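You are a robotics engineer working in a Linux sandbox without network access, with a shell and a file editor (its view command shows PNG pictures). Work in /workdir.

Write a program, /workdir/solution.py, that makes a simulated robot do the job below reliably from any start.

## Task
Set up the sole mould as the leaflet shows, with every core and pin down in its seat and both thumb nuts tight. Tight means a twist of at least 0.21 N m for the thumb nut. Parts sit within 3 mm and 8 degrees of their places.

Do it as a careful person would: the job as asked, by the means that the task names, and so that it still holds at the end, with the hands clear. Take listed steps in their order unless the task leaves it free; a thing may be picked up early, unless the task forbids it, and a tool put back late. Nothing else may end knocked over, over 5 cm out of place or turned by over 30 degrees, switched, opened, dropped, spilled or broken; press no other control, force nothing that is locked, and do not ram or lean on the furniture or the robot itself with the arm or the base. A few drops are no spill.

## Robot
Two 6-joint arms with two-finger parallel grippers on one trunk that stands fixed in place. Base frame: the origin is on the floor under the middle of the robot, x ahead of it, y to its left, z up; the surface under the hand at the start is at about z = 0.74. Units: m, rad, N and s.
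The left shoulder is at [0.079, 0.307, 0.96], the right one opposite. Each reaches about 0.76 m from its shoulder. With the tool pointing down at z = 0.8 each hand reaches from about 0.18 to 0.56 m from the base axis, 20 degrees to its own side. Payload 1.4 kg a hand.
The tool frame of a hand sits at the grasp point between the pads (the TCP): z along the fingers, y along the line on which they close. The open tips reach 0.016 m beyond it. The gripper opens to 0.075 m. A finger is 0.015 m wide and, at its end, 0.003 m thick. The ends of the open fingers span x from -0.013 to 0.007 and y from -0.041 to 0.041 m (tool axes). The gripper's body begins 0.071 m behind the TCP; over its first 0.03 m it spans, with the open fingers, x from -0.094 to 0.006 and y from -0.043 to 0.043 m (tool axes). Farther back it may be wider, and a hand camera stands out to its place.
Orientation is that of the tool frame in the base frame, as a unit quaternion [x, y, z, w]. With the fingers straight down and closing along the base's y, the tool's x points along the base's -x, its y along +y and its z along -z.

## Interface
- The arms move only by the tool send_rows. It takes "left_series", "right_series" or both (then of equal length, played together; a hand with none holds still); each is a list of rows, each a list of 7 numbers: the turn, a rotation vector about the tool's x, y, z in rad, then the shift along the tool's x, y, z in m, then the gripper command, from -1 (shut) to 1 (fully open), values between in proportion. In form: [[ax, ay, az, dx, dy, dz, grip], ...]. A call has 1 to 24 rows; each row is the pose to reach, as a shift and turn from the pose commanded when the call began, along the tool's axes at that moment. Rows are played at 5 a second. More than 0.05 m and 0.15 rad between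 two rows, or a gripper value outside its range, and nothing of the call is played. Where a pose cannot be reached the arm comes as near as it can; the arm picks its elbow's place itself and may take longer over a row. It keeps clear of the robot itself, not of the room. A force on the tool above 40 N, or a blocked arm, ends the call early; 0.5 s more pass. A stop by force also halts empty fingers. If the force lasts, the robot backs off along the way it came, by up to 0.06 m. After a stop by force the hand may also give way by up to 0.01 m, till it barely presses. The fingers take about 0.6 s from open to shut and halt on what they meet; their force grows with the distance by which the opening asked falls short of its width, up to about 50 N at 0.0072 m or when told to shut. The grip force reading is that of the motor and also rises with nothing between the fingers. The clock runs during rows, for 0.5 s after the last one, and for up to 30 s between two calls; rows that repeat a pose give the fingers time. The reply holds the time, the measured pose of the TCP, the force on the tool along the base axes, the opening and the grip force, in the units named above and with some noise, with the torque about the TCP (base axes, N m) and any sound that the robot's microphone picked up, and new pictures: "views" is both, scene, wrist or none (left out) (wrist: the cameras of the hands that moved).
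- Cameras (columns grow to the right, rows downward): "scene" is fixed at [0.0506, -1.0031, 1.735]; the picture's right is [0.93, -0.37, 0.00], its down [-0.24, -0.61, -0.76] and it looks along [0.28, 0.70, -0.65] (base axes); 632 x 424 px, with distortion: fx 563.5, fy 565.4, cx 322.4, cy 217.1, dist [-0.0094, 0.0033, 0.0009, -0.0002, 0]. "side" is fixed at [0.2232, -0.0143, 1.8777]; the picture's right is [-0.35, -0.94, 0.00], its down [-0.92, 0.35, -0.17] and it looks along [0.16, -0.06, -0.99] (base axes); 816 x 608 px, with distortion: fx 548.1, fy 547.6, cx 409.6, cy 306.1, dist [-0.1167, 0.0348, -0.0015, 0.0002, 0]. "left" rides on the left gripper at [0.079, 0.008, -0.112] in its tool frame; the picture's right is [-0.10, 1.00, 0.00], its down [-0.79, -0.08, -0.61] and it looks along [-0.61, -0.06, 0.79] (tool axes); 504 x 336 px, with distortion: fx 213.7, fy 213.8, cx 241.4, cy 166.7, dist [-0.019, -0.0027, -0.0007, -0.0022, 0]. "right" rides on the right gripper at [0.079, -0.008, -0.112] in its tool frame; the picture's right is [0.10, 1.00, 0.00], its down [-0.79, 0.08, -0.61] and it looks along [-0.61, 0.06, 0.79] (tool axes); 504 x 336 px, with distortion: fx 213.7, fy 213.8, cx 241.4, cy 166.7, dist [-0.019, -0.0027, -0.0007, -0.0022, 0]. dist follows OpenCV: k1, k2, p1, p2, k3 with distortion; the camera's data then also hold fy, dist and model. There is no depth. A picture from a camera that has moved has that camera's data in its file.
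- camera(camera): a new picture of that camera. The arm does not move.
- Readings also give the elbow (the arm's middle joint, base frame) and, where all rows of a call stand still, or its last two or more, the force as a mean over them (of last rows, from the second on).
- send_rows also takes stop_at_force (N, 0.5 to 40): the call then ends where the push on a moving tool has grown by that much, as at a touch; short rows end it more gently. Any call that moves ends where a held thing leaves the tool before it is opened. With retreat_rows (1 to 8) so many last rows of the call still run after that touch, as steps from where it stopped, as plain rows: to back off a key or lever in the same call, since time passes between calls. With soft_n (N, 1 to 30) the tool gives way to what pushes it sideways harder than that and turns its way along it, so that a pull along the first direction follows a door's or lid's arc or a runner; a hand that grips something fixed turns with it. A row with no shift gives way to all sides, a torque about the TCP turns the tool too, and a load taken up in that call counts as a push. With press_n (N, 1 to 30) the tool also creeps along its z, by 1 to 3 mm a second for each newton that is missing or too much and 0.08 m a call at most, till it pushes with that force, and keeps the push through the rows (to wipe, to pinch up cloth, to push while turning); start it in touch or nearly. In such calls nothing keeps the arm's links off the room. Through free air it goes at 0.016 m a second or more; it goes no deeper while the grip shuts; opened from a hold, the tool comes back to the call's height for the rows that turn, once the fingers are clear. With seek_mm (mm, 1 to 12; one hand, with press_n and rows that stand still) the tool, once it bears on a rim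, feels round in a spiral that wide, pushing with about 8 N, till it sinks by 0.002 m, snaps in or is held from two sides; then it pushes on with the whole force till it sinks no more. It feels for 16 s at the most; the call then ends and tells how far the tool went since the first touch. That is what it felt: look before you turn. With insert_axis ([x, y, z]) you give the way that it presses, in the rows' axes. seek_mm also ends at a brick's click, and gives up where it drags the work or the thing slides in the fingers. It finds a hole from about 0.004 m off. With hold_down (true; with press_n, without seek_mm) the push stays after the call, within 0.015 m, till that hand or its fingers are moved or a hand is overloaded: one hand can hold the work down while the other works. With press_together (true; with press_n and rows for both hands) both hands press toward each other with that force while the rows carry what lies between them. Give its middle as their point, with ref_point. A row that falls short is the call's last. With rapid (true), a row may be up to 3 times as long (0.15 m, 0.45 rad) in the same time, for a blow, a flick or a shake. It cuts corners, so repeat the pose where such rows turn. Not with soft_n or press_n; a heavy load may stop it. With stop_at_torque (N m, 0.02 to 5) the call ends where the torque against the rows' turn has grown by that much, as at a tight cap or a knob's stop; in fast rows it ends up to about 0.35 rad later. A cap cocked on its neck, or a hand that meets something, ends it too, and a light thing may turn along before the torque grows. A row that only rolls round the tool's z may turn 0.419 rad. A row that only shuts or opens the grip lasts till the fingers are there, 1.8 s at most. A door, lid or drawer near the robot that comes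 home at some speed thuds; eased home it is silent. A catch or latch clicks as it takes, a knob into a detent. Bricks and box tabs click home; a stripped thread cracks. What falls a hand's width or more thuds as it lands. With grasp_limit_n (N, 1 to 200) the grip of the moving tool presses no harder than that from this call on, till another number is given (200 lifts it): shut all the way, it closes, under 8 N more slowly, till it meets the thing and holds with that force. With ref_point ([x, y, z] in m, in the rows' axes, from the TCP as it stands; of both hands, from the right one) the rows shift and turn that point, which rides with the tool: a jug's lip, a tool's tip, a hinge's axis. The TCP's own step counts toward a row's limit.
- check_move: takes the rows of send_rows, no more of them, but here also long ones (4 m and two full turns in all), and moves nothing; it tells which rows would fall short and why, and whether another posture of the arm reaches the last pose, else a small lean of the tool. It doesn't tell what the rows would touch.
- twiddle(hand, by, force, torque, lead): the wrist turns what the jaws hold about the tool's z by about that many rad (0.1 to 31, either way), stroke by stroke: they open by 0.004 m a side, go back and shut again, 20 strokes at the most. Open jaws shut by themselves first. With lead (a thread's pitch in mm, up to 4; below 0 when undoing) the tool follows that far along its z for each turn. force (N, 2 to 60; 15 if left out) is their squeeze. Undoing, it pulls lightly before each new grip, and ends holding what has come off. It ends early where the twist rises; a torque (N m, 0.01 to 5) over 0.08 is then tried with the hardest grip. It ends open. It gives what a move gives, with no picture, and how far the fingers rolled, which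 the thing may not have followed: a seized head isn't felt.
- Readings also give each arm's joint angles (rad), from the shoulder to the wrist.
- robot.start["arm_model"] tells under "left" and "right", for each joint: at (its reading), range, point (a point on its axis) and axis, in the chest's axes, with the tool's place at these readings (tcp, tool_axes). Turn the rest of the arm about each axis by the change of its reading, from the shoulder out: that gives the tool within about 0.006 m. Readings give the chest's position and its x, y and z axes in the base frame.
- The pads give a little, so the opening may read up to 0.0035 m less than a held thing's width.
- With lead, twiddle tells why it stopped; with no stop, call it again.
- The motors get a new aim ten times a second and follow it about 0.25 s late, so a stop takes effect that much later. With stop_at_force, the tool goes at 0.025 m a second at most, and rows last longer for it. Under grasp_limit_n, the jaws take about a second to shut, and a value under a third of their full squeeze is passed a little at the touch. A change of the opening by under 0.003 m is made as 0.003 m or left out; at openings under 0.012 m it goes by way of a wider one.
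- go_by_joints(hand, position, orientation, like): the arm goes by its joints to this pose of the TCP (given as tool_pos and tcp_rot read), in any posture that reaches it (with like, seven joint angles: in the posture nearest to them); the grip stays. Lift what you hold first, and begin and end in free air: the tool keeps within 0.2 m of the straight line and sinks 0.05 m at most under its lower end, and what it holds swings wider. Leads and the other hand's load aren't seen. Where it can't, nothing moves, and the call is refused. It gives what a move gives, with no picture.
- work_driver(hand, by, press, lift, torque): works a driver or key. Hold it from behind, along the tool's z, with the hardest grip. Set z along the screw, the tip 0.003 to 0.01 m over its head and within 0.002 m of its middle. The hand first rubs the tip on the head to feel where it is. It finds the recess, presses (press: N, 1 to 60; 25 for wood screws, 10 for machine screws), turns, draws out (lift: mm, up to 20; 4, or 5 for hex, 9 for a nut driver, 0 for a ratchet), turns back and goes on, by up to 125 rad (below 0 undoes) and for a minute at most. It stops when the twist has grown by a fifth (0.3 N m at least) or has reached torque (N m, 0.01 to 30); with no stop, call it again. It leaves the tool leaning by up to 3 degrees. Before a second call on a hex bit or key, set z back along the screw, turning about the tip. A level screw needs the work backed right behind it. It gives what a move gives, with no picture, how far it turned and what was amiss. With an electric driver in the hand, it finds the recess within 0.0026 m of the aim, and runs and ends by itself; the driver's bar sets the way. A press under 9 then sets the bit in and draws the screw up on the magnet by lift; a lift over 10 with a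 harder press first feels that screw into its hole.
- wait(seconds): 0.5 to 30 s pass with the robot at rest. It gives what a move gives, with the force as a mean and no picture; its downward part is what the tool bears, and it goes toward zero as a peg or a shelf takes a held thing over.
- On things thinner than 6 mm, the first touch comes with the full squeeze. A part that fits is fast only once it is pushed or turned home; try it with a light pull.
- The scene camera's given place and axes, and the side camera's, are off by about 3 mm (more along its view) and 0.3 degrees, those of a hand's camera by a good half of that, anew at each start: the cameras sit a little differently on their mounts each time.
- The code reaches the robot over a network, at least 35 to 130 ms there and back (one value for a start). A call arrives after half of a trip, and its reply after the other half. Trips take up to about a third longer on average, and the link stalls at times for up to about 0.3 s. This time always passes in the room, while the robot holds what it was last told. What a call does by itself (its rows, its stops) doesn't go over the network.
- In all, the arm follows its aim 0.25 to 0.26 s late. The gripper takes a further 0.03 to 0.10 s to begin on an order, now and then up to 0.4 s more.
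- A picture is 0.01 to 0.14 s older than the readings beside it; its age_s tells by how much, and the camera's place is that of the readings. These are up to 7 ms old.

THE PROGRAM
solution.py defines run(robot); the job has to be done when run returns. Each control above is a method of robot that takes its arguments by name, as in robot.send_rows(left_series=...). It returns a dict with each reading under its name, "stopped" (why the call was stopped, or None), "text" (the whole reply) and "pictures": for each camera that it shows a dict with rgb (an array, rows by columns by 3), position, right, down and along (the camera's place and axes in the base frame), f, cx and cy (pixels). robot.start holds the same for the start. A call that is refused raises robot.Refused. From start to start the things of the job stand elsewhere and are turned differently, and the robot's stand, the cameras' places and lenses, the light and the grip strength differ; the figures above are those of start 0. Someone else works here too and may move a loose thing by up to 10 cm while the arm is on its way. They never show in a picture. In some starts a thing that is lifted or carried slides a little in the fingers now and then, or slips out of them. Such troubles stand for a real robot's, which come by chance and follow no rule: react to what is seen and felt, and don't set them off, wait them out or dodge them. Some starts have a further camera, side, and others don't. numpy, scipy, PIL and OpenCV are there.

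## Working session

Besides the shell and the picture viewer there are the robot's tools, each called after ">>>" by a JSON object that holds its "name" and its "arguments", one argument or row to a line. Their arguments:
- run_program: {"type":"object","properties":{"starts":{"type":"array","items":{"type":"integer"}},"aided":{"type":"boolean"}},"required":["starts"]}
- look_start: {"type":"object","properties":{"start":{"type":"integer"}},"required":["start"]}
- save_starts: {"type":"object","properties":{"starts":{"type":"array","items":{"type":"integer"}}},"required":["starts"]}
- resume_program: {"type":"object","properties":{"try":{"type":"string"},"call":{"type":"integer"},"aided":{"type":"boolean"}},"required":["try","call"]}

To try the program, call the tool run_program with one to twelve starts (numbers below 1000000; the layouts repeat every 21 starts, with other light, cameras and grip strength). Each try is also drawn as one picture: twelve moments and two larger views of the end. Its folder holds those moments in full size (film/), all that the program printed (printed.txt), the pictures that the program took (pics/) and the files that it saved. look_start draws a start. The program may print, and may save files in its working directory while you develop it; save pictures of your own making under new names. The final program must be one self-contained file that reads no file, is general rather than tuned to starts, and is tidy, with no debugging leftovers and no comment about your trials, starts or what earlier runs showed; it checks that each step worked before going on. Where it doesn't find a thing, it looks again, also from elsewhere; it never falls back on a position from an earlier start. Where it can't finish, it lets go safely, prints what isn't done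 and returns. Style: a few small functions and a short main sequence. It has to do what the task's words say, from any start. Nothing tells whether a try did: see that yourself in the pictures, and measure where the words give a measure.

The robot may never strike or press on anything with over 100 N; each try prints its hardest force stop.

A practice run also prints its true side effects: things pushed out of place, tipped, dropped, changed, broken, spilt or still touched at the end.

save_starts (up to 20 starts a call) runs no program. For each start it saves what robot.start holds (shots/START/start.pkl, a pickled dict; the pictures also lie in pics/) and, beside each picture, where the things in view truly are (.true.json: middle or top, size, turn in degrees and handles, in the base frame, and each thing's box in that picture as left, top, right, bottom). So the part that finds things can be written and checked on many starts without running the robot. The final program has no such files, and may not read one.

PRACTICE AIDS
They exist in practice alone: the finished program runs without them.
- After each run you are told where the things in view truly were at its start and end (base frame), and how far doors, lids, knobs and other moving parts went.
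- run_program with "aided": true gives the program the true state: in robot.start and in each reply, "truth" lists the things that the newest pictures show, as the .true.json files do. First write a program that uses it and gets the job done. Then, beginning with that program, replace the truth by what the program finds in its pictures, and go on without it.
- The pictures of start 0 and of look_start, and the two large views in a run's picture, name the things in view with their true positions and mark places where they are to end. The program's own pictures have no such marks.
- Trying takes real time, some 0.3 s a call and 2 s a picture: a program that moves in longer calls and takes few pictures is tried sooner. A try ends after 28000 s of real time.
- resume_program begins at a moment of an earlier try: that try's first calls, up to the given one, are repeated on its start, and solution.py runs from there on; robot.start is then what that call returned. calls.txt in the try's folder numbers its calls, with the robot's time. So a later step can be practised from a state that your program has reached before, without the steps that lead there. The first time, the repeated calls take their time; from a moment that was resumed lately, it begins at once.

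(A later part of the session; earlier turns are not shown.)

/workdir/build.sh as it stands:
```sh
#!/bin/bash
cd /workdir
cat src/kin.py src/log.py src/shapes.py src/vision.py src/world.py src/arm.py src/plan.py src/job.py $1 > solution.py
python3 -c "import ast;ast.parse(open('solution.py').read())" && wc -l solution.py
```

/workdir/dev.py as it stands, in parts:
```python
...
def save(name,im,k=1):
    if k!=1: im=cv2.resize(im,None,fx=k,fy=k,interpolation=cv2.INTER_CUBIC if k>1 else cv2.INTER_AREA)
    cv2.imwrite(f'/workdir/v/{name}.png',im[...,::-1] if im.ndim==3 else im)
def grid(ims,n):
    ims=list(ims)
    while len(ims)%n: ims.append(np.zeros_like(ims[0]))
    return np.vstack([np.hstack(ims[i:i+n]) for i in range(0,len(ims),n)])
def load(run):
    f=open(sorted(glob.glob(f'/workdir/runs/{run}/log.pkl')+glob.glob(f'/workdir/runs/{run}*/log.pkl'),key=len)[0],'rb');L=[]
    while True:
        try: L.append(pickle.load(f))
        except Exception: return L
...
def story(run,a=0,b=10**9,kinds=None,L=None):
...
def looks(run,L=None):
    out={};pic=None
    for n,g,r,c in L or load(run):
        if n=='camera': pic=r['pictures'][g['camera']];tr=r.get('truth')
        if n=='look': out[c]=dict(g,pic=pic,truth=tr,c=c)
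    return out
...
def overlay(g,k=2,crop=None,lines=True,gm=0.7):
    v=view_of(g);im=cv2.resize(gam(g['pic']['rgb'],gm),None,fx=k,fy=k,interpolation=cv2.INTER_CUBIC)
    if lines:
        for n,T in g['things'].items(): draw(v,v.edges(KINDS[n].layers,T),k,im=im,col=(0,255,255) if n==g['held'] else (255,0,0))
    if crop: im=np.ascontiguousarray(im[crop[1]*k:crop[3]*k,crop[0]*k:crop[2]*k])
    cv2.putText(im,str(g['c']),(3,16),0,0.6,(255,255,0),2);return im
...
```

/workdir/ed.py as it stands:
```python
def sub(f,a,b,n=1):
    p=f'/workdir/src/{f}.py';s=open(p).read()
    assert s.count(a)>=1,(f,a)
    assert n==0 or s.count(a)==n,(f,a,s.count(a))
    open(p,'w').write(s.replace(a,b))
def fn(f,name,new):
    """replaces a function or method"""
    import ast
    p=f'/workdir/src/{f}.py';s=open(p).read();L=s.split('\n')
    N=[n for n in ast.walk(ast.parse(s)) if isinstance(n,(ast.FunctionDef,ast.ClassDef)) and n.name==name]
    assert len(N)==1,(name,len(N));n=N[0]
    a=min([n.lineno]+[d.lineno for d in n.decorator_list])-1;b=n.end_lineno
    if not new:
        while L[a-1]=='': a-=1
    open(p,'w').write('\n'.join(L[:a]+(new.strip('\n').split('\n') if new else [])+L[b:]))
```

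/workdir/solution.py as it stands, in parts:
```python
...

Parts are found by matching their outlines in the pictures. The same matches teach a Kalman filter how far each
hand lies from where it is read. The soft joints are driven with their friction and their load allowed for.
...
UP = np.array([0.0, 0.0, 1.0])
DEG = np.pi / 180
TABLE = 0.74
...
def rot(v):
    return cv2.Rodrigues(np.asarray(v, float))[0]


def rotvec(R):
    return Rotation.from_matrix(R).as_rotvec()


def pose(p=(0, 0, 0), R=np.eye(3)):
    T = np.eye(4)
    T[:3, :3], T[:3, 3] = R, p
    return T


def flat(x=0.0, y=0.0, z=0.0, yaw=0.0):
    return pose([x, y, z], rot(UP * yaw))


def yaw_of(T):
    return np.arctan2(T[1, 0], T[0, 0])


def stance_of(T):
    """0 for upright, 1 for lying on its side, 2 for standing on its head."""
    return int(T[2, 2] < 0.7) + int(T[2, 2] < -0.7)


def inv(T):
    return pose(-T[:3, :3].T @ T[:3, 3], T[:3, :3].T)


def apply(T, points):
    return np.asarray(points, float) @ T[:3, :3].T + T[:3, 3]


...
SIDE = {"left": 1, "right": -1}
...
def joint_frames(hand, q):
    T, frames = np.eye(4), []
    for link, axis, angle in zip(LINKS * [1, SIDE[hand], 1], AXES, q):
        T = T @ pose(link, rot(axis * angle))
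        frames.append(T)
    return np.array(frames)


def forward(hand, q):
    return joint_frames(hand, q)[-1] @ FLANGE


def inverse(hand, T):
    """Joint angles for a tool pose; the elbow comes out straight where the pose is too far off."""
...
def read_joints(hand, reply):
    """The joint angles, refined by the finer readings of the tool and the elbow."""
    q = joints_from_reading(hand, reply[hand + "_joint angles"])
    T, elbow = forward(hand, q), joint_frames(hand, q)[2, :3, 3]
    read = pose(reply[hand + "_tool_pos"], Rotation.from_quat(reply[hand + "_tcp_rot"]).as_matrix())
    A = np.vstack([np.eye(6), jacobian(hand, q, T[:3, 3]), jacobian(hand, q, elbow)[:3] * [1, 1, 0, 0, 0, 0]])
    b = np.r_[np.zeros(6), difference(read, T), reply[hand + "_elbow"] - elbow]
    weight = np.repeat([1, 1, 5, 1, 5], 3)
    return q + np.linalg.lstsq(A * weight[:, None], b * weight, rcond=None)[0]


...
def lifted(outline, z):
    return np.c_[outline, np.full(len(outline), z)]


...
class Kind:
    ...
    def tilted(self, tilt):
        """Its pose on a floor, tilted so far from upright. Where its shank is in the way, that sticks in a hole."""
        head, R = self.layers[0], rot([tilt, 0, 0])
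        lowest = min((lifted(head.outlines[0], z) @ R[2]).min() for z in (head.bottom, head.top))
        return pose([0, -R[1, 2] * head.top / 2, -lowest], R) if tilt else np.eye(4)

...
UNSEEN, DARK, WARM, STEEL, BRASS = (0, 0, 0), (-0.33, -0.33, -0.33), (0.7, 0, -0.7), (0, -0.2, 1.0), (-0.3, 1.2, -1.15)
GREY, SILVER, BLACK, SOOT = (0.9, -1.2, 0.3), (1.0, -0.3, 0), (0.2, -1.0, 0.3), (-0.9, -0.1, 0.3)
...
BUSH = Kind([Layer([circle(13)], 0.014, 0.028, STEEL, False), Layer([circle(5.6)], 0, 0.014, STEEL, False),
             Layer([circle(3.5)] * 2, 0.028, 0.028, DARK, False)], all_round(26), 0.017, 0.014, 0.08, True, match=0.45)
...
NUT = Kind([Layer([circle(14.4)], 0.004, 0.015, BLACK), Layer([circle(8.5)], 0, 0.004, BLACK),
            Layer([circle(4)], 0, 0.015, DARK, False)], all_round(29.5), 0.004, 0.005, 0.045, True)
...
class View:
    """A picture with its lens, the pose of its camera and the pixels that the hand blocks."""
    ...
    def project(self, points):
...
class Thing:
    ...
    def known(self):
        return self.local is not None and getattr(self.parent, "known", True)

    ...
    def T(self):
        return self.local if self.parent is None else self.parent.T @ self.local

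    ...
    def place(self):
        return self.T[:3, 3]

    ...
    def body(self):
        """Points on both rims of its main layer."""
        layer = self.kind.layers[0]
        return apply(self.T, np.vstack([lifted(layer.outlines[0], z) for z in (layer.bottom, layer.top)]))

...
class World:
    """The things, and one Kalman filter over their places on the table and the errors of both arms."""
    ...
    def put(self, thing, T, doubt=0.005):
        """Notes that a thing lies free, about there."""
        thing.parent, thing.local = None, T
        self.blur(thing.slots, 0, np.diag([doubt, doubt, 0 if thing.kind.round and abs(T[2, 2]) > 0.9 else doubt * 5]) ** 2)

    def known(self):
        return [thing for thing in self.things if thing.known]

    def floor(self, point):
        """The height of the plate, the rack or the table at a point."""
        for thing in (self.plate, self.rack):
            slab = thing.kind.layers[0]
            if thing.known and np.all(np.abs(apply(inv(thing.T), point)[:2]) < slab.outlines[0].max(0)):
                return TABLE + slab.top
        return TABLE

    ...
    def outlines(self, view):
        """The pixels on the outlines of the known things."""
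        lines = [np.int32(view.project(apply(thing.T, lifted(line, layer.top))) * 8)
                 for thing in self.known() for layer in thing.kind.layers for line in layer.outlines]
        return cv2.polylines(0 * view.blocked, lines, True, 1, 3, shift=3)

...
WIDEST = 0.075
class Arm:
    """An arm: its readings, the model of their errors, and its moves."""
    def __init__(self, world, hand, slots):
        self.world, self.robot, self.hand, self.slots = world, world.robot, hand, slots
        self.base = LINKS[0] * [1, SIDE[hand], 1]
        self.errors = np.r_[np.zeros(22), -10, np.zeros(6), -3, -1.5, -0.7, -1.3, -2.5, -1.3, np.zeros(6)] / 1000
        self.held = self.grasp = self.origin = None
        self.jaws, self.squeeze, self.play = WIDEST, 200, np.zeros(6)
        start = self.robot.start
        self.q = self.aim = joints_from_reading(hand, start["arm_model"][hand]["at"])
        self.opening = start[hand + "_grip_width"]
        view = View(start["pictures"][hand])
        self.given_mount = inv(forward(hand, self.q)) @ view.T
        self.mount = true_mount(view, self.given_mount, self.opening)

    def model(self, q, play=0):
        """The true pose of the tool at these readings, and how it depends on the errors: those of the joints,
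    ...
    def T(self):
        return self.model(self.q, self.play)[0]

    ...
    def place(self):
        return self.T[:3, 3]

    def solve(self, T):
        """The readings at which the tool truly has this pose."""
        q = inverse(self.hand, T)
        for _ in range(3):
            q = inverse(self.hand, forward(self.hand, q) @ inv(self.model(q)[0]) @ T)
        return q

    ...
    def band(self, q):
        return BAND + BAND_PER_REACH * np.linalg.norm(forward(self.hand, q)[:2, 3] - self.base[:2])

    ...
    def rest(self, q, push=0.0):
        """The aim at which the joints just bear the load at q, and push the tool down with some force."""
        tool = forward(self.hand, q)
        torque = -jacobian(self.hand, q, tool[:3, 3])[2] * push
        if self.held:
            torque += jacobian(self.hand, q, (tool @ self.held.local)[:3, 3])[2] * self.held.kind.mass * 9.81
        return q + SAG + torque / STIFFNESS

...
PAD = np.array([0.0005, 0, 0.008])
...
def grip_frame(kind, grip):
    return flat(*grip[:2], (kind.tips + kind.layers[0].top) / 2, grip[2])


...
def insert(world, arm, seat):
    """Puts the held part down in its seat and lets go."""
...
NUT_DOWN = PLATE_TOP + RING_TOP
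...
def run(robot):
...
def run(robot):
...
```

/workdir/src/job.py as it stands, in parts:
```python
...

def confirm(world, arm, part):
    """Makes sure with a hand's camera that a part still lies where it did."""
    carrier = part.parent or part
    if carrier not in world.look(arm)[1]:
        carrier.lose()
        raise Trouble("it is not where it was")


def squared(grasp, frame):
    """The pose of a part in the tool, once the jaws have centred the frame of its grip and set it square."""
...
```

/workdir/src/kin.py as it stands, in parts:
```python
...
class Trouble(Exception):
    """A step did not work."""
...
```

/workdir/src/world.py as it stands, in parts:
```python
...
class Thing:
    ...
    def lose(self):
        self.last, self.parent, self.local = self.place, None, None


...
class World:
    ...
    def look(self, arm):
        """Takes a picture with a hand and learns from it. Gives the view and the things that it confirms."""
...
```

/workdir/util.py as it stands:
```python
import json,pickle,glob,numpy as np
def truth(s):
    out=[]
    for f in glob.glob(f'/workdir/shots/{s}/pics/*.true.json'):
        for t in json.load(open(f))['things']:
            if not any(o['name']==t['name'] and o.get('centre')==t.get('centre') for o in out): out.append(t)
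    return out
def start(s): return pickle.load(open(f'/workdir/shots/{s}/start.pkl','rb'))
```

>>> {"name": "run_program", "arguments": {
  "starts": [2,6,8,12,17,19],
  "aided": true
}}

```text
start 2: the program crashed; ended at 10 s after 6 calls; force stops 0; side effects: none; picture: runs/015_start2/film.png
truly, at the start (base frame, m): heel core middle [0.424, 0.265, 0.75], turned -90.0 degrees; left toe core middle [0.579, 0.392, 0.749], turned -57.0 degrees; size stamp middle [0.402, -0.382, 0.761], turned -99.0 degrees; strap pin middle [0.445, -0.389, 0.761], turned -99.0 degrees; strap pin middle [0.439, -0.429, 0.761], turned -99.0 degrees; left mould ring middle [0.581, 0.153, 0.749], turned -93.0 degrees; heel core middle [0.441, 0.355, 0.75], turned -55.0 degrees; right toe core middle [0.585, 0.273, 0.749], turned -90.0 degrees; size stamp middle [0.395, -0.422, 0.761], turned -99.0 degrees; strap pin middle [0.484, -0.396, 0.761], turned -99.0 degrees; strap pin middle [0.478, -0.435, 0.761], turned -99.0 degrees; right mould ring middle [0.491, -0.256, 0.749], turned -90.0 degrees; sprue bush middle [0.523, -0.423, 0.76], turned -99.0 degrees; thumb nut middle [0.72, 0.307, 0.747], turned -90.0 degrees; thumb nut middle [0.712, 0.382, 0.747], turned -98.0 degrees; pin rack middle [0.46, -0.412, 0.75], turned -99.0 degrees
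truly, at the end (base frame, m): heel core middle [0.424, 0.265, 0.75], turned -90.0 degrees; left toe core middle [0.579, 0.392, 0.749], turned -57.0 degrees; size stamp middle [0.402, -0.382, 0.761], turned -99.0 degrees; strap pin middle [0.445, -0.389, 0.761], turned -99.0 degrees; strap pin middle [0.439, -0.429, 0.761], turned -99.0 degrees; left mould ring middle [0.581, 0.153, 0.749], turned -93.0 degrees; heel core middle [0.441, 0.355, 0.75], turned -55.0 degrees; right toe core middle [0.585, 0.273, 0.749], turned -90.0 degrees; size stamp middle [0.395, -0.422, 0.761], turned -99.0 degrees; strap pin middle [0.484, -0.396, 0.761], turned -99.0 degrees; strap pin middle [0.478, -0.435, 0.761], turned -99.0 degrees; right mould ring middle [0.491, -0.256, 0.749], turned -90.0 degrees; sprue bush middle [0.523, -0.423, 0.76], turned -99.0 degrees; thumb nut middle [0.72, 0.307, 0.747], turned -90.0 degrees; thumb nut middle [0.712, 0.382, 0.747], turned -98.0 degrees; pin rack middle [0.46, -0.412, 0.75], turned -99.0 degrees
Traceback (most recent call last):
  File "solution.py", line 1690, in run
    get_bearings(world)
    ~~~~~~~~~~~~^^^^^^^
  File "solution.py", line 1292, in get_bearings
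    locate(world, world.plate)
    ~~~~~~^^^^^^^^^^^^^^^^^^^^
  File "solution.py", line 1268, in locate
    survey(world, point, [thing], bearing)
    ~~~~~~^^^^^^^^^^^^^^^^^^^^^^^^^^^^^^^^
  File "solution.py", line 1222, in survey
    for T in world.detect(view, thing, arm.tilt_doubt(), 0.45)[:5]:
                                       ^^^^^^^^^^^^^^
AttributeError: 'Arm' object has no attribute 'tilt_doubt'

start 6: the program crashed; ended at 8 s after 6 calls; force stops 0; side effects: none; picture: runs/015_start6/film.png
truly, at the start (base frame, m): heel core middle [0.41, 0.268, 0.75], turned -99.0 degrees; left toe core middle [0.574, 0.384, 0.749], turned -88.0 degrees; size stamp middle [0.496, -0.457, 0.761], turned -63.0 degrees; strap pin middle [0.535, -0.436, 0.761], turned -63.0 degrees; strap pin middle [0.553, -0.472, 0.761], turned -63.0 degrees; left mould ring middle [0.526, 0.177, 0.749], turned -90.0 degrees; heel core middle [0.459, 0.367, 0.75], turned -43.0 degrees; right toe core middle [0.575, 0.305, 0.749], turned -109.0 degrees; size stamp middle [0.514, -0.492, 0.761], turned -63.0 degrees; strap pin middle [0.571, -0.418, 0.761], turned -63.0 degrees; strap pin middle [0.589, -0.454, 0.761], turned -63.0 degrees; right mould ring middle [0.46, -0.266, 0.749], turned -112.0 degrees; sprue bush middle [0.617, -0.417, 0.76], turned -63.0 degrees; thumb nut middle [0.692, 0.298, 0.747], turned -83.0 degrees; thumb nut middle [0.663, 0.397, 0.747], turned -81.0 degrees; pin rack middle [0.56, -0.446, 0.75], turned -63.0 degrees
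truly, at the end (base frame, m): heel core middle [0.41, 0.268, 0.75], turned -99.0 degrees; left toe core middle [0.574, 0.384, 0.749], turned -88.0 degrees; size stamp middle [0.496, -0.457, 0.761], turned -63.0 degrees; strap pin middle [0.535, -0.436, 0.761], turned -63.0 degrees; strap pin middle [0.553, -0.472, 0.761], turned -63.0 degrees; left mould ring middle [0.526, 0.177, 0.749], turned -90.0 degrees; heel core middle [0.459, 0.367, 0.75], turned -43.0 degrees; right toe core middle [0.575, 0.305, 0.749], turned -109.0 degrees; size stamp middle [0.514, -0.492, 0.761], turned -63.0 degrees; strap pin middle [0.571, -0.418, 0.761], turned -63.0 degrees; strap pin middle [0.589, -0.454, 0.761], turned -63.0 degrees; right mould ring middle [0.46, -0.266, 0.749], turned -112.0 degrees; sprue bush middle [0.617, -0.417, 0.76], turned -63.0 degrees; thumb nut middle [0.692, 0.298, 0.747], turned -83.0 degrees; thumb nut middle [0.663, 0.397, 0.747], turned -81.0 degrees; leaflet middle [0.85, 0.002, 0.873], turned -91.0 degrees
Traceback (most recent call last):
  File "solution.py", line 1690, in run
    get_bearings(world)
    ~~~~~~~~~~~~^^^^^^^
  File "solution.py", line 1292, in get_bearings
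    locate(world, world.plate)
    ~~~~~~^^^^^^^^^^^^^^^^^^^^
  File "solution.py", line 1268, in locate
    survey(world, point, [thing], bearing)
    ~~~~~~^^^^^^^^^^^^^^^^^^^^^^^^^^^^^^^^
  File "solution.py", line 1222, in survey
    for T in world.detect(view, thing, arm.tilt_doubt(), 0.45)[:5]:
                                       ^^^^^^^^^^^^^^
AttributeError: 'Arm' object has no attribute 'tilt_doubt'

start 8: the program crashed; ended at 10 s after 6 calls; force stops 0; side effects: none; picture: runs/015_start8/film.png
truly, at the start (base frame, m): heel core middle [0.357, 0.202, 0.75], turned -88.0 degrees; left toe core middle [0.598, 0.416, 0.749], turned -97.0 degrees; size stamp middle [0.487, -0.429, 0.761], turned -63.0 degrees; strap pin middle [0.526, -0.409, 0.761], turned -63.0 degrees; strap pin middle [0.544, -0.445, 0.761], turned -63.0 degrees; left mould ring middle [0.546, 0.158, 0.749], turned -91.0 degrees; heel core middle [0.477, 0.404, 0.75], turned -85.0 degrees; right toe core middle [0.576, 0.311, 0.749], turned -94.0 degrees; size stamp middle [0.505, -0.465, 0.761], turned -63.0 degrees; strap pin middle [0.562, -0.391, 0.761], turned -63.0 degrees; strap pin middle [0.58, -0.426, 0.761], turned -63.0 degrees; right mould ring middle [0.538, -0.273, 0.749], turned -90.0 degrees; sprue bush middle [0.608, -0.389, 0.76], turned -63.0 degrees; thumb nut middle [0.747, 0.301, 0.747], turned -76.0 degrees; thumb nut middle [0.696, 0.262, 0.747], turned -94.0 degrees; pin rack middle [0.551, -0.419, 0.75], turned -63.0 degrees
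truly, at the end (base frame, m): heel core middle [0.357, 0.202, 0.75], turned -88.0 degrees; left toe core middle [0.598, 0.416, 0.749], turned -97.0 degrees; size stamp middle [0.487, -0.429, 0.761], turned -63.0 degrees; strap pin middle [0.526, -0.409, 0.761], turned -63.0 degrees; strap pin middle [0.544, -0.445, 0.761], turned -63.0 degrees; left mould ring middle [0.546, 0.158, 0.749], turned -91.0 degrees; heel core middle [0.477, 0.404, 0.75], turned -85.0 degrees; right toe core middle [0.576, 0.311, 0.749], turned -94.0 degrees; size stamp middle [0.505, -0.465, 0.761], turned -63.0 degrees; strap pin middle [0.562, -0.391, 0.761], turned -63.0 degrees; strap pin middle [0.58, -0.426, 0.761], turned -63.0 degrees; right mould ring middle [0.538, -0.273, 0.749], turned -90.0 degrees; sprue bush middle [0.608, -0.389, 0.76], turned -63.0 degrees; thumb nut middle [0.747, 0.301, 0.747], turned -76.0 degrees; thumb nut middle [0.696, 0.262, 0.747], turned -94.0 degrees; pin rack middle [0.551, -0.419, 0.75], turned -63.0 degrees
Traceback (most recent call last):
  File "solution.py", line 1690, in run
    get_bearings(world)
    ~~~~~~~~~~~~^^^^^^^
  File "solution.py", line 1292, in get_bearings
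    locate(world, world.plate)
    ~~~~~~^^^^^^^^^^^^^^^^^^^^
  File "solution.py", line 1268, in locate
    survey(world, point, [thing], bearing)
    ~~~~~~^^^^^^^^^^^^^^^^^^^^^^^^^^^^^^^^
  File "solution.py", line 1222, in survey
    for T in world.detect(view, thing, arm.tilt_doubt(), 0.45)[:5]:
                                       ^^^^^^^^^^^^^^
AttributeError: 'Arm' object has no attribute 'tilt_doubt'

start 12: the program crashed; ended at 10 s after 6 calls; force stops 0; side effects: none; picture: runs/015_start12/film.png
truly, at the start (base frame, m): heel core middle [0.39, 0.225, 0.75], turned -136.0 degrees; left toe core middle [0.58, 0.396, 0.749], turned -53.0 degrees; size stamp middle [0.472, -0.393, 0.761], turned -120.0 degrees; strap pin middle [0.51, -0.416, 0.761], turned -120.0 degrees; strap pin middle [0.49, -0.45, 0.761], turned -120.0 degrees; left mould ring middle [0.567, 0.16, 0.749], turned -84.0 degrees; heel core middle [0.415, 0.384, 0.75], turned -96.0 degrees; right toe core middle [0.553, 0.28, 0.749], turned -82.0 degrees; size stamp middle [0.452, -0.428, 0.761], turned -120.0 degrees; strap pin middle [0.545, -0.436, 0.761], turned -120.0 degrees; strap pin middle [0.525, -0.47, 0.761], turned -120.0 degrees; right mould ring middle [0.592, -0.242, 0.749], turned -99.0 degrees; sprue bush middle [0.571, -0.474, 0.76], turned -120.0 degrees; thumb nut middle [0.684, 0.258, 0.747], turned -91.0 degrees; thumb nut middle [0.654, 0.32, 0.747], turned -52.0 degrees; pin rack middle [0.516, -0.442, 0.75], turned -120.0 degrees
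truly, at the end (base frame, m): heel core middle [0.39, 0.225, 0.75], turned -136.0 degrees; left toe core middle [0.58, 0.396, 0.749], turned -53.0 degrees; size stamp middle [0.472, -0.393, 0.761], turned -120.0 degrees; strap pin middle [0.51, -0.416, 0.761], turned -120.0 degrees; strap pin middle [0.49, -0.45, 0.761], turned -120.0 degrees; left mould ring middle [0.567, 0.16, 0.749], turned -84.0 degrees; heel core middle [0.415, 0.384, 0.75], turned -96.0 degrees; right toe core middle [0.553, 0.28, 0.749], turned -82.0 degrees; size stamp middle [0.452, -0.428, 0.761], turned -120.0 degrees; strap pin middle [0.545, -0.436, 0.761], turned -120.0 degrees; strap pin middle [0.525, -0.47, 0.761], turned -120.0 degrees; right mould ring middle [0.592, -0.242, 0.749], turned -99.0 degrees; sprue bush middle [0.571, -0.474, 0.76], turned -120.0 degrees; thumb nut middle [0.684, 0.258, 0.747], turned -91.0 degrees; thumb nut middle [0.654, 0.32, 0.747], turned -52.0 degrees; pin rack middle [0.516, -0.442, 0.75], turned -120.0 degrees
Traceback (most recent call last):
  File "solution.py", line 1690, in run
    get_bearings(world)
    ~~~~~~~~~~~~^^^^^^^
  File "solution.py", line 1292, in get_bearings
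    locate(world, world.plate)
    ~~~~~~^^^^^^^^^^^^^^^^^^^^
  File "solution.py", line 1268, in locate
    survey(world, point, [thing], bearing)
    ~~~~~~^^^^^^^^^^^^^^^^^^^^^^^^^^^^^^^^
  File "solution.py", line 1222, in survey
    for T in world.detect(view, thing, arm.tilt_doubt(), 0.45)[:5]:
                                       ^^^^^^^^^^^^^^
AttributeError: 'Arm' object has no attribute 'tilt_doubt'

start 17: the program crashed; ended at 11 s after 6 calls; force stops 0; side effects: none; picture: runs/015_start17/film.png
truly, at the start (base frame, m): heel core middle [0.42, 0.189, 0.75], turned -136.0 degrees; left toe core middle [0.584, 0.392, 0.749], turned -79.0 degrees; size stamp middle [0.364, -0.416, 0.761], turned -81.0 degrees; strap pin middle [0.408, -0.409, 0.761], turned -81.0 degrees; strap pin middle [0.414, -0.449, 0.761], turned -81.0 degrees; left mould ring middle [0.616, 0.164, 0.749], turned -94.0 degrees; heel core middle [0.376, 0.276, 0.75], turned -100.0 degrees; right toe core middle [0.548, 0.292, 0.749], turned -99.0 degrees; size stamp middle [0.37, -0.456, 0.761], turned -81.0 degrees; strap pin middle [0.447, -0.403, 0.761], turned -81.0 degrees; strap pin middle [0.453, -0.442, 0.761], turned -81.0 degrees; right mould ring middle [0.587, -0.252, 0.749], turned -88.0 degrees; sprue bush middle [0.492, -0.416, 0.76], turned -81.0 degrees; thumb nut middle [0.615, 0.278, 0.747], turned -108.0 degrees; thumb nut middle [0.694, 0.265, 0.747], turned -108.0 degrees; pin rack middle [0.429, -0.426, 0.75], turned -81.0 degrees
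truly, at the end (base frame, m): heel core middle [0.42, 0.189, 0.75], turned -136.0 degrees; left toe core middle [0.584, 0.392, 0.749], turned -79.0 degrees; size stamp middle [0.364, -0.416, 0.761], turned -81.0 degrees; strap pin middle [0.408, -0.409, 0.761], turned -81.0 degrees; strap pin middle [0.414, -0.449, 0.761], turned -81.0 degrees; left mould ring middle [0.616, 0.164, 0.749], turned -94.0 degrees; heel core middle [0.376, 0.276, 0.75], turned -100.0 degrees; right toe core middle [0.548, 0.292, 0.749], turned -99.0 degrees; size stamp middle [0.37, -0.456, 0.761], turned -81.0 degrees; strap pin middle [0.447, -0.403, 0.761], turned -81.0 degrees; strap pin middle [0.453, -0.442, 0.761], turned -81.0 degrees; right mould ring middle [0.587, -0.252, 0.749], turned -88.0 degrees; sprue bush middle [0.492, -0.416, 0.76], turned -81.0 degrees; thumb nut middle [0.615, 0.278, 0.747], turned -108.0 degrees; thumb nut middle [0.694, 0.265, 0.747], turned -108.0 degrees; leaflet middle [0.833, -0.134, 0.873], turned -92.0 degrees
Traceback (most recent call last):
  File "solution.py", line 1690, in run
    get_bearings(world)
    ~~~~~~~~~~~~^^^^^^^
  File "solution.py", line 1292, in get_bearings
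    locate(world, world.plate)
    ~~~~~~^^^^^^^^^^^^^^^^^^^^
  File "solution.py", line 1268, in locate
    survey(world, point, [thing], bearing)
    ~~~~~~^^^^^^^^^^^^^^^^^^^^^^^^^^^^^^^^
  File "solution.py", line 1222, in survey
    for T in world.detect(view, thing, arm.tilt_doubt(), 0.45)[:5]:
                                       ^^^^^^^^^^^^^^
AttributeError: 'Arm' object has no attribute 'tilt_doubt'

start 19: the program crashed; ended at 10 s after 6 calls; force stops 0; side effects: none; picture: runs/015_start19/film.png
truly, at the start (base frame, m): heel core middle [0.404, 0.191, 0.75], turned -84.0 degrees; left toe core middle [0.571, 0.389, 0.749], turned -78.0 degrees; size stamp middle [0.428, -0.455, 0.761], turned -73.0 degrees; strap pin middle [0.47, -0.442, 0.761], turned -73.0 degrees; strap pin middle [0.482, -0.48, 0.761], turned -73.0 degrees; left mould ring middle [0.592, 0.154, 0.749], turned -84.0 degrees; heel core middle [0.468, 0.265, 0.75], turned -60.0 degrees; right toe core middle [0.577, 0.283, 0.749], turned -105.0 degrees; size stamp middle [0.44, -0.493, 0.761], turned -73.0 degrees; strap pin middle [0.508, -0.43, 0.761], turned -73.0 degrees; strap pin middle [0.52, -0.468, 0.761], turned -73.0 degrees; right mould ring middle [0.544, -0.316, 0.749], turned -89.0 degrees; sprue bush middle [0.554, -0.437, 0.76], turned -73.0 degrees; thumb nut middle [0.694, 0.262, 0.747], turned -87.0 degrees; thumb nut middle [0.756, 0.26, 0.747], turned -63.0 degrees; pin rack middle [0.493, -0.456, 0.75], turned -73.0 degrees
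truly, at the end (base frame, m): heel core middle [0.404, 0.191, 0.75], turned -84.0 degrees; left toe core middle [0.571, 0.389, 0.749], turned -78.0 degrees; size stamp middle [0.428, -0.455, 0.761], turned -73.0 degrees; strap pin middle [0.47, -0.442, 0.761], turned -73.0 degrees; strap pin middle [0.482, -0.48, 0.761], turned -73.0 degrees; left mould ring middle [0.592, 0.154, 0.749], turned -84.0 degrees; heel core middle [0.468, 0.265, 0.75], turned -60.0 degrees; right toe core middle [0.577, 0.283, 0.749], turned -105.0 degrees; size stamp middle [0.44, -0.493, 0.761], turned -73.0 degrees; strap pin middle [0.508, -0.43, 0.761], turned -73.0 degrees; strap pin middle [0.52, -0.468, 0.761], turned -73.0 degrees; right mould ring middle [0.544, -0.316, 0.749], turned -89.0 degrees; sprue bush middle [0.554, -0.437, 0.76], turned -73.0 degrees; thumb nut middle [0.694, 0.262, 0.747], turned -87.0 degrees; thumb nut middle [0.756, 0.26, 0.747], turned -63.0 degrees; leaflet middle [0.85, -0.037, 0.873], turned -85.0 degrees
Traceback (most recent call last):
  File "solution.py", line 1690, in run
    get_bearings(world)
    ~~~~~~~~~~~~^^^^^^^
  File "solution.py", line 1292, in get_bearings
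    locate(world, world.plate)
    ~~~~~~^^^^^^^^^^^^^^^^^^^^
  File "solution.py", line 1268, in locate
    survey(world, point, [thing], bearing)
    ~~~~~~^^^^^^^^^^^^^^^^^^^^^^^^^^^^^^^^
  File "solution.py", line 1222, in survey
    for T in world.detect(view, thing, arm.tilt_doubt(), 0.45)[:5]:
                                       ^^^^^^^^^^^^^^
AttributeError: 'Arm' object has no attribute 'tilt_doubt'
```

```bash
cd /workdir; python3 - <<'E'
from ed import *
sub('arm','''    def solve(self, T):''','''    def tilt_doubt(self):
        A = self.model(self.q)[1][3:5]
        return np.sqrt(np.max(A @ self.world.P[np.ix_(self.slots, self.slots)] @ A.T))

    def solve(self, T):''')
E
cat > mock.py <<'E'
"""Crude stand-in for the robot, to catch exceptions: python3 mock.py START SEED P_TROUBLE"""
import sys,time
sys.path.insert(0,'/workdir')
from util import start,truth
exec(compile(open('/workdir/solution.py').read(),'solution.py','exec'))
cv2.setNumThreads(1)
def logged(r): return r
def note(name,**a):
    if name in('trouble','found','drag'): print(M.n,name,a.get('thing',''),a.get('text',''),a.get('spot',''),stance_of(a['T']) if 'T' in a else '',flush=True)
class Mock:
    class Refused(Exception): pass
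    def __init__(s,st,seed,p):
        s.start=start(st);s.rng=np.random.default_rng(seed);s.p=p;s.n=0;s.t=w=World(s);s.kick=None;s.turns={}
        w.put(w.plate,flat(0.579,-0.05,TABLE,-np.pi/2));tr=truth(st)
        key=lambda n:'heel' if 'heel' in n else 'nut' if 'nut' in n else n.replace('mould ','')
        for t in w.things[1:]:
            if t.parent is None:
                for o in tr:
                    if key(o['name'])==key(t.name): w.put(t,flat(*o['centre'][:2],TABLE,o['yaw']*DEG));tr.remove(o);break
        s.arm={a.hand:a for a in w.arms}
    def reply(s,stop=None):
        r={'stopped':stop,'text':stop or ''};s.n+=1
        for h,a in s.arm.items():
            q,k=a.q,SIDE[h];T=forward(h,q)
            r.update({h+'_joint angles':[-k*q[0],q[1],0,q[2]+np.pi/2,q[3],k*q[4]+np.pi/2,-k*q[5]],h+'_tool_pos':T[:3,3],h+'_tcp_rot':Rotation.from_matrix(T[:3,:3]).as_quat(),h+'_elbow':joint_frames(h,q)[2,:3,3],h+'_grip_width':a.opening})
        return r
    def go_by_joints(s,hand,position,orientation):
        s.arm[hand].aim=inverse(hand,pose(position,Rotation.from_quat(orientation).as_matrix()));return s.reply()
    def spot(s,p):
        for x in s.t.seats+[x.hole for x in s.t.seats if x.hole]:
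            if x.kind is p.kind and np.linalg.norm((x.place-p.place)[:2])<0.004 and p.T[2,2]>0.9: return x
    def bottom(s,p):
        x=s.spot(p)
        return x.place[2] if x else s.t.floor(p.place)+p.kind.tilted(stance_of(p.T)*np.pi/2)[2,3]
    def release(s,a,tumble=False):
        p=a.held;a.held=None;T=p.T
        if tumble:
            xy=T[:2,3]+s.rng.uniform(-.04,.04,2)*(1 if p.kind.round else 0.2);T=flat(*xy,s.t.floor(np.r_[xy,0]),yaw_of(T)+s.rng.uniform(-3,3)*(1 if p.kind.round else .05))@p.kind.tilted(s.rng.choice([0,1,1,2 if p.kind in(BUSH,NUT) else 1])*np.pi/2*p.kind.round)
            print(s.n,'TRUE fall',p.name,T[:3,3].round(3),stance_of(T))
        elif s.spot(p): T=s.spot(p).T
        else: T=pose(UP*(s.bottom(p)-T[2,3]))@T
        p.parent,p.local=None,T
    def send_rows(s,rapid,grasp_limit_n,**k):
        (h,rows),=k.items();h=h[:-7];a=s.arm[h];T0=forward(h,a.aim);R=np.array(rows)
        assert np.all(np.isfinite(R)) and len(R)<=24 and np.abs(R[:,6]).max()<=1
        d=np.diff(np.vstack([0*R[0],R]),axis=0)
        if np.linalg.norm(d[:,3:6],axis=1).max()>0.15 or max(np.linalg.norm(rotvec(rot(x[:3]).T@rot(y[:3]))) for x,y in zip([0*R[0],*R],R))>0.45 or s.rng.random()<s.p/200: raise s.Refused('refused')
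        if s.rng.random()<s.p/30: return s.reply('the arm was blocked')
        a.aim=inverse(h,T0@pose(R[-1,3:6],rot(R[-1,:3])));q0=a.q;z0=a.place[2];want=(R[-1,6]+1)/2*WIDEST
        d=a.aim-a.rest(a.aim)+a.aim-a.q
        a.q=a.q+(s.kick if s.kick is not None else np.sign(d)*np.maximum(np.abs(d)-a.band(a.aim),0));s.kick=None
        if a.held:
            p=a.held
            if p.kind is NUT and s.spot(p) and p.place[2]<0.7925 and abs(a.q[5]-q0[5])>0.03:
                s.turns[p]=s.turns.get(p,0)+a.q[5]-q0[5]
                if s.turns[p]>12: a.q=q0
            elif p.place[2]<s.bottom(p)<p.place[2]+z0-a.place[2]+0.001: a.q=a.q+(q0-a.q)*min(1,(s.bottom(p)-p.place[2])/max(z0-a.place[2],1e-6))
            if want>a.opening:
                s.release(a)
                if s.turns.get(p,0)>12: p.local[2,3]=TABLE+NUT_DOWN
            elif a.place[2]>0.83>z0 and s.rng.random()<s.p:
                s.release(a,s.rng.random()<0.75);a.opening=0;return s.reply('the held thing left the tool')
        else:
            was,a.opening=a.opening,want
            for p in s.t.parts:
                g=[g for g in p.kind.grips if p.known and want<g[3]<was and np.linalg.norm((p.T@grip_frame(p.kind,g))[:3,3]-apply(a.T,PAD))<0.013 and abs((p.T@grip_frame(p.kind,g))[:3,1]@a.T[:3,1])>0.97]
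                if g and not a.held: a.opening=g[0][3];p.local=inv(a.T)@p.T;p.parent=a;a.held=p
            if a.place[2]>0.83 and s.rng.random()<s.p/15:
                t=s.rng.choice([t for t in s.t.things[1:] if t.known and t.parent is None and t.place[2]<0.741 and t.kind.depth<0.02]);t.local=pose(np.r_[s.rng.uniform(-.03,.03,2),0])@t.local;print(s.n,'TRUE moved',t.name)
        return s.reply()
    def camera(s,camera):
        pic=dict(s.start['pictures'][camera]);v=View(pic)
        if camera in s.arm:
            a=s.arm[camera];G=forward(camera,a.q)@a.given_mount;v.T=a.T@a.mount
            pic.update(position=G[:3,3],right=G[:3,0],down=G[:3,1],along=G[:3,2])
        im=np.zeros_like(pic['rgb']);im[:]=(70,130,100);eye=v.T[:3,3]
        col={GREY:(130,130,140),DARK:(45,45,50),WARM:(190,130,60),BRASS:(210,180,30),SOOT:(50,50,60),STEEL:(200,200,205),SILVER:(225,225,225),BLACK:(65,65,70),UNSEEN:(120,120,130)}
        for t in sorted(s.t.known(),key=lambda t:(t not in(s.t.plate,s.t.rack),t.kind.depth<0.02 or t.parent in s.t.arms,-np.linalg.norm(t.body.mean(0)-eye))):
            up=apply(inv(t.T),eye)[2]>0.014;fl=s.t.floor(t.place)*(t not in(s.t.plate,s.t.rack))
            for l in sorted(t.kind.layers,key=lambda l:l.top if up else -l.bottom):
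                Z=np.linspace(l.bottom,l.top,12)[::1 if up else -1]
                for z in Z[-1:] if l.ink==DARK and not l.walls else Z:
                    if apply(t.T,UP*z)[2]>=fl: cv2.fillPoly(im,[np.int32(v.project(apply(t.T,lifted(o,z)))*8) for o in l.outlines[:1 if t.kind is BUSH else 99]],col[l.ink] if l.walls or z==Z[-1] or stance_of(t.T)==1 else (75,115,95),cv2.LINE_8,3)
        pic['rgb']=im;r=s.reply();r['pictures']={camera:pic};return r
_n=Arm.nudge
def nudge(a,dq,extra): M.kick=dq;_n(a,dq,extra);M.kick=None
Arm.nudge=nudge
_w=Arm.wiggle
def wiggle(a,T,push):
    t=M.arm[a.hand];M.kick=t.solve(pose(UP*(M.bottom(t.held)-t.held.place[2]))@t.T)-t.q if t.held else None;_w(a,T,push);M.kick=None
Arm.wiggle=wiggle
M=Mock(int(sys.argv[1]),int(sys.argv[2]),float(sys.argv[3]));t0=time.time();run(M)
print(M.n,'calls',round(time.time()-t0),'s; not seated:',[p.name for p in M.t.parts if not p.known or M.spot(p) not in M.t.seats])
E
./build.sh; export OMP_NUM_THREADS=1; (timeout 560 python3 mock.py 2 0 0 2>&1 | tail -12 > /tmp/m1) & timeout 560 python3 mock.py 8 1 0.3 2>&1 | tail -40; wait; cat /tmp/m1
```

```text
1687 solution.py
40 trouble left heel core it slipped out of the fingers  
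49 found left heel core  None 0
86 trouble right heel core it slipped out of the fingers  
92 found right heel core  None 0
199 trouble right toe core it doesn't sit in its seat  
205 found right toe core  None 0
259 TRUE fall right size stamp [ 0.517 -0.457  0.768] 1
262 trouble right size stamp it slipped out of the fingers  
268 found right size stamp  None 1
274 trouble right size stamp it is not where it was  
281 found right size stamp  None 1
287 trouble right size stamp it is not where it was  
294 found right size stamp  None 1
300 trouble right size stamp it is not where it was  
307 found right size stamp  None 1
313 trouble right size stamp it is not where it was  
320 found right size stamp  None 1
326 trouble right size stamp it is not where it was  
333 found right size stamp  None 1
339 trouble right size stamp it is not where it was  
346 found right size stamp  None 1
Stopped at the right size stamp: it is not where it was. Not done: right size stamp, left strap pin of the left sole, right strap pin of the left sole, left strap pin of the right sole, right strap pin of the right sole, sprue bush, left ring, right ring, left thumb nut, right thumb nut.
347 calls 155 s; not seated: ['left toe core', 'right toe core', 'right size stamp', 'left strap pin of the left sole', 'right strap pin of the left sole', 'left strap pin of the right sole', 'right strap pin of the right sole', 'sprue bush', 'left ring', 'right ring', 'left thumb nut', 'right thumb nut']
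295 trouble right strap pin of the right sole it doesn't sit in its seat  
361 trouble right strap pin of the right sole it is nowhere to be seen  
Stopped at the left strap pin of the right sole: it is nowhere to be seen. Not done: left strap pin of the right sole, right strap pin of the right sole, sprue bush, left ring, right ring, left thumb nut, right thumb nut.
362 calls 161 s; not seated: ['left toe core', 'right toe core', 'left strap pin of the right sole', 'sprue bush', 'left ring', 'right ring', 'left thumb nut', 'right thumb nut']
```

```bash
cd /workdir; python3 - <<'E'
s=open('mock.py').read()
s=s.replace('''def logged(r): return r
def note(name,**a):
''','''import os
os.makedirs('/workdir/runs/mock'+sys.argv[1],exist_ok=True);os.chdir('/workdir/runs/mock'+sys.argv[1])
_note=globals().get('note',lambda *a,**k:0)
def note(name,**a):
    _note(name,**a)
''')
open('mock.py','w').write(s)
E
export OMP_NUM_THREADS=1; (timeout 560 python3 mock.py 2 0 0 2>&1 | tail -12 > /tmp/m1) & timeout 560 python3 mock.py 8 1 0.3 >/tmp/m2 2>&1; wait
python3 - <<'E'
exec(open('dev.py').read())
story('mock8',268,274,'found plan learn miss trouble');story('mock2',290,301,'sits pushed option trouble')
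A=looks('mock8');B=looks('mock2')
save('m',grid([overlay(A[274],1),overlay(B[295],1),overlay(B[297],1),overlay(B[299],1)],2))
E
```

```text
268 learn pin rack sur 0 sh 0.90 len 592 [-0.0 -0.3 -0.1 0.2 0.6 0.6]
268 found thing=right size stamp T=[517.9 -457.2 768.2] yaw -49 tilt 90.0 spot=None
268 plan right size stamp right lean -45 head 90 cost 2.9 False
270 learn pin rack sur 0 sh 0.96 len 505 [-0.1 -0.1 0.1 -0.7 0.2 0.1]
270 learn right size stamp sur 0 sh 0.97 len 60 [-0.2 -0.4 0.3 -0.9 0.3 4.4]
270 learn right ring sur 0 sh 0.97 len 478 [-0.1 0.3 -0.1 0.0 -0.3 1.5]
272 learn pin rack sur 0 sh 0.97 len 397 [-0.1 -0.2 0.1 -0.2 -0.4 -1.1]
272 learn right size stamp sur 0 sh 0.95 len 46 [-1.0 -0.2 0.2 -0.6 0.1 16.7]
272 learn right ring sur 0 sh 0.95 len 306 [0.2 -0.1 0.2 0.9 0.1 -0.8]
274 learn pin rack sur 0 sh 0.92 len 275 [-0.1 0.1 -0.0 2.0 -0.6 -0.7]
274 learn right ring sur 0 sh 0.93 len 258 [-0.1 -0.0 -0.0 -0.1 -0.2 0.4]
274 trouble thing=right size stamp text=it is not where it was
292 pushed thing=right strap pin of the right sole error=[0.3 0.3 0.9 3.7 -10.3 -0.1] gap=-0.000876
295 sits thing=left strap pin of the right sole share=0.304 gap=0.000313
295 trouble thing=right strap pin of the right sole text=it doesn't sit in its seat
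301 option thing=right strap pin of the right sole T=[479.3 -435.4 746.0] yaw -99 tilt 0.0 spot=pin rack scores=[-580.0 -580.0 -580.0] lengths=[0.0 0.0 0.0]
301 option thing=right strap pin of the right sole T=[587.1 -98.8 758.0] yaw -90 tilt 0.0 spot=plate scores=[-580.0 -379.4 -580.0] lengths=[40.2 50.3 40.2]
```

View /workdir/v/m.png

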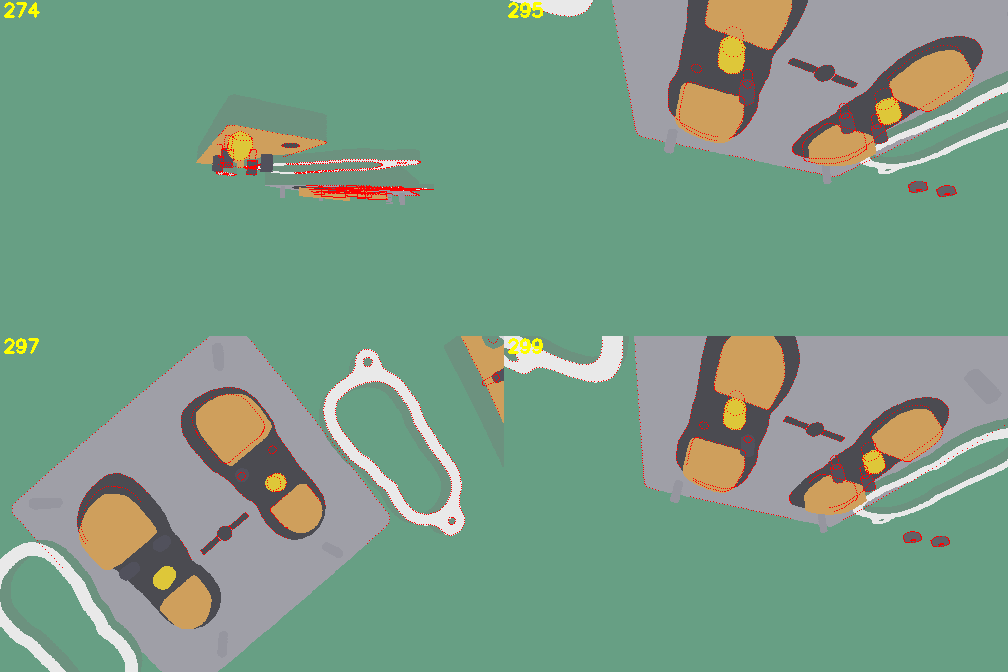

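```bash
cd /workdir; python3 - <<'E'
from ed import *
fn('job','confirm','''
def confirm(world, arm, part):
    """Makes sure with a hand's camera that a part still lies where it did.
    One that has been lost and found again at the same place is only hard to see from here."""
    carrier = part.parent or part
    if carrier not in world.look(arm)[1] and (carrier.last is None or np.linalg.norm(carrier.last - carrier.place) > 0.008):
        carrier.lose()
        raise Trouble("it is not where it was")
''')
s=open('mock.py').read()
s=s.replace("DARK:(45,45,50)","DARK:(85,85,92)").replace("SOOT:(50,50,60)","SOOT:(35,35,45)").replace("BLACK:(65,65,70)","BLACK:(50,50,55)").replace("col[l.ink] if l.walls","(10,10,10) if l.ink==DARK and t.kind.round else col[l.ink] if l.walls")
s+="print([(p.name,p.place.round(3),round(yaw_of(p.T)/DEG)) for p in M.t.parts[:4] if p.known])\n"
open('mock.py','w').write(s)
E
./build.sh; export OMP_NUM_THREADS=1; (timeout 560 python3 mock.py 2 0 0 2>&1 | tail -12 > /tmp/m1) & timeout 560 python3 mock.py 8 1 0.3 2>&1 | tail -32; wait; cat /tmp/m1
```

```text
1688 solution.py
40 trouble left heel core it slipped out of the fingers  
49 found left heel core  None 0
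86 trouble right heel core it slipped out of the fingers  
92 found right heel core  None 0
199 trouble right toe core it doesn't sit in its seat  
205 found right toe core  None 0
259 TRUE fall right size stamp [ 0.517 -0.457  0.768] 1
262 trouble right size stamp it slipped out of the fingers  
268 found right size stamp  None 1
274 trouble right size stamp it is not where it was  
281 found right size stamp  None 1
365 TRUE fall right strap pin of the left sole [ 0.527 -0.423  0.76 ] 0
368 trouble right strap pin of the left sole it slipped out of the fingers  
374 found right strap pin of the left sole  None 0
384 TRUE fall right strap pin of the left sole [ 0.499 -0.4    0.766] 1
387 trouble right strap pin of the left sole it slipped out of the fingers  
393 found right strap pin of the left sole  None 1
423 trouble right strap pin of the left sole it slipped out of the fingers  
429 found right strap pin of the left sole  None 1
473 trouble right strap pin of the left sole the jaws didn't close on it  
480 found right strap pin of the left sole  pin rack 0
543 TRUE fall right strap pin of the right sole [ 0.624 -0.394  0.766] 1
546 trouble right strap pin of the right sole it slipped out of the fingers  
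579 TRUE moved pin rack
615 trouble right strap pin of the right sole it is nowhere to be seen  
Stopped at the right strap pin of the right sole: it is nowhere to be seen. Not done: right strap pin of the right sole, sprue bush, left ring, right ring, left thumb nut, right thumb nut.
616 calls 281 s; not seated: ['left toe core', 'right toe core', 'right strap pin of the right sole', 'sprue bush', 'left ring', 'right ring', 'left thumb nut', 'right thumb nut']
[('left heel core', array([0.525, 0.019, 0.766]), -90), ('right heel core', array([ 0.525, -0.119,  0.766]), -90), ('left toe core', array([0.624, 0.022, 0.772]), -89), ('right toe core', array([ 0.626, -0.121,  0.772]), -90)]
410 trouble left ring it doesn't go into its seat  
466 trouble left ring it doesn't go into its seat  
522 trouble left ring it doesn't go into its seat  
578 trouble left ring it doesn't go into its seat  
634 trouble left ring it doesn't go into its seat  
690 trouble left ring it doesn't go into its seat  
746 trouble left ring it doesn't go into its seat  
Stopped at the left ring: it doesn't go into its seat. Not done: left ring, right ring, left thumb nut, right thumb nut.
754 calls 101 s; not seated: ['left toe core', 'right toe core', 'left ring', 'right ring', 'left thumb nut', 'right thumb nut']
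[('left heel core', array([0.525, 0.019, 0.766]), -90), ('right heel core', array([ 0.525, -0.119,  0.766]), -90), ('left toe core', array([0.625, 0.022, 0.772]), -90), ('right toe core', array([ 0.627, -0.121,  0.772]), -90)]
```

```bash
cd /workdir; python3 - <<'E'
exec(open('dev.py').read())
L=load('mock2');c=[c for n,g,r,c in L if n=='took' and 'left toe' in g['thing']][-1]
story('mock2',c-3,c+22,'plan took inhand lowered pushed sits',L)
A=looks('mock2',L);k=[x for x in A if c-5<=x<c+24];print(k)
save('m',grid([overlay(A[x],1) for x in (k[1],k[3],k[-5],k[-4])],2))
E
```

```text
99 took thing=left toe core local=[10.7 4.0 23.4] yaw -120 tilt 138.6
101 inhand thing=left toe core share=0.976 by=[-0.1 0.7 0.1 0.5 -2.8 -5.1]
104 inhand thing=left toe core share=0.978 by=[0.2 0.6 0.1 -1.2 -2.6 -5.1]
106 inhand thing=left toe core share=0.978 by=[0.2 0.6 0.1 -1.2 -2.6 -5.2]
108 inhand thing=left toe core share=0.978 by=[0.2 0.6 0.1 -1.2 -2.7 -5.2]
109 lowered thing=left toe core error=[1.4 -0.7 -0.5 -3.8 -16.1 1.7]
111 inhand thing=left toe core share=0.97 by=[0.5 0.5 0.3 2.0 0.8 0.3]
111 pushed thing=left toe core error=[1.2 -0.6 -0.6 -7.0 -19.6 -3.8] gap=0.00126
114 sits thing=left toe core share=0.567 gap=0.00143
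114 plan right toe core left lean 16 head 90 cost 3.4 False
[95, 97, 99, 101, 104, 106, 108, 111, 114, 116, 118, 120, 122]
```

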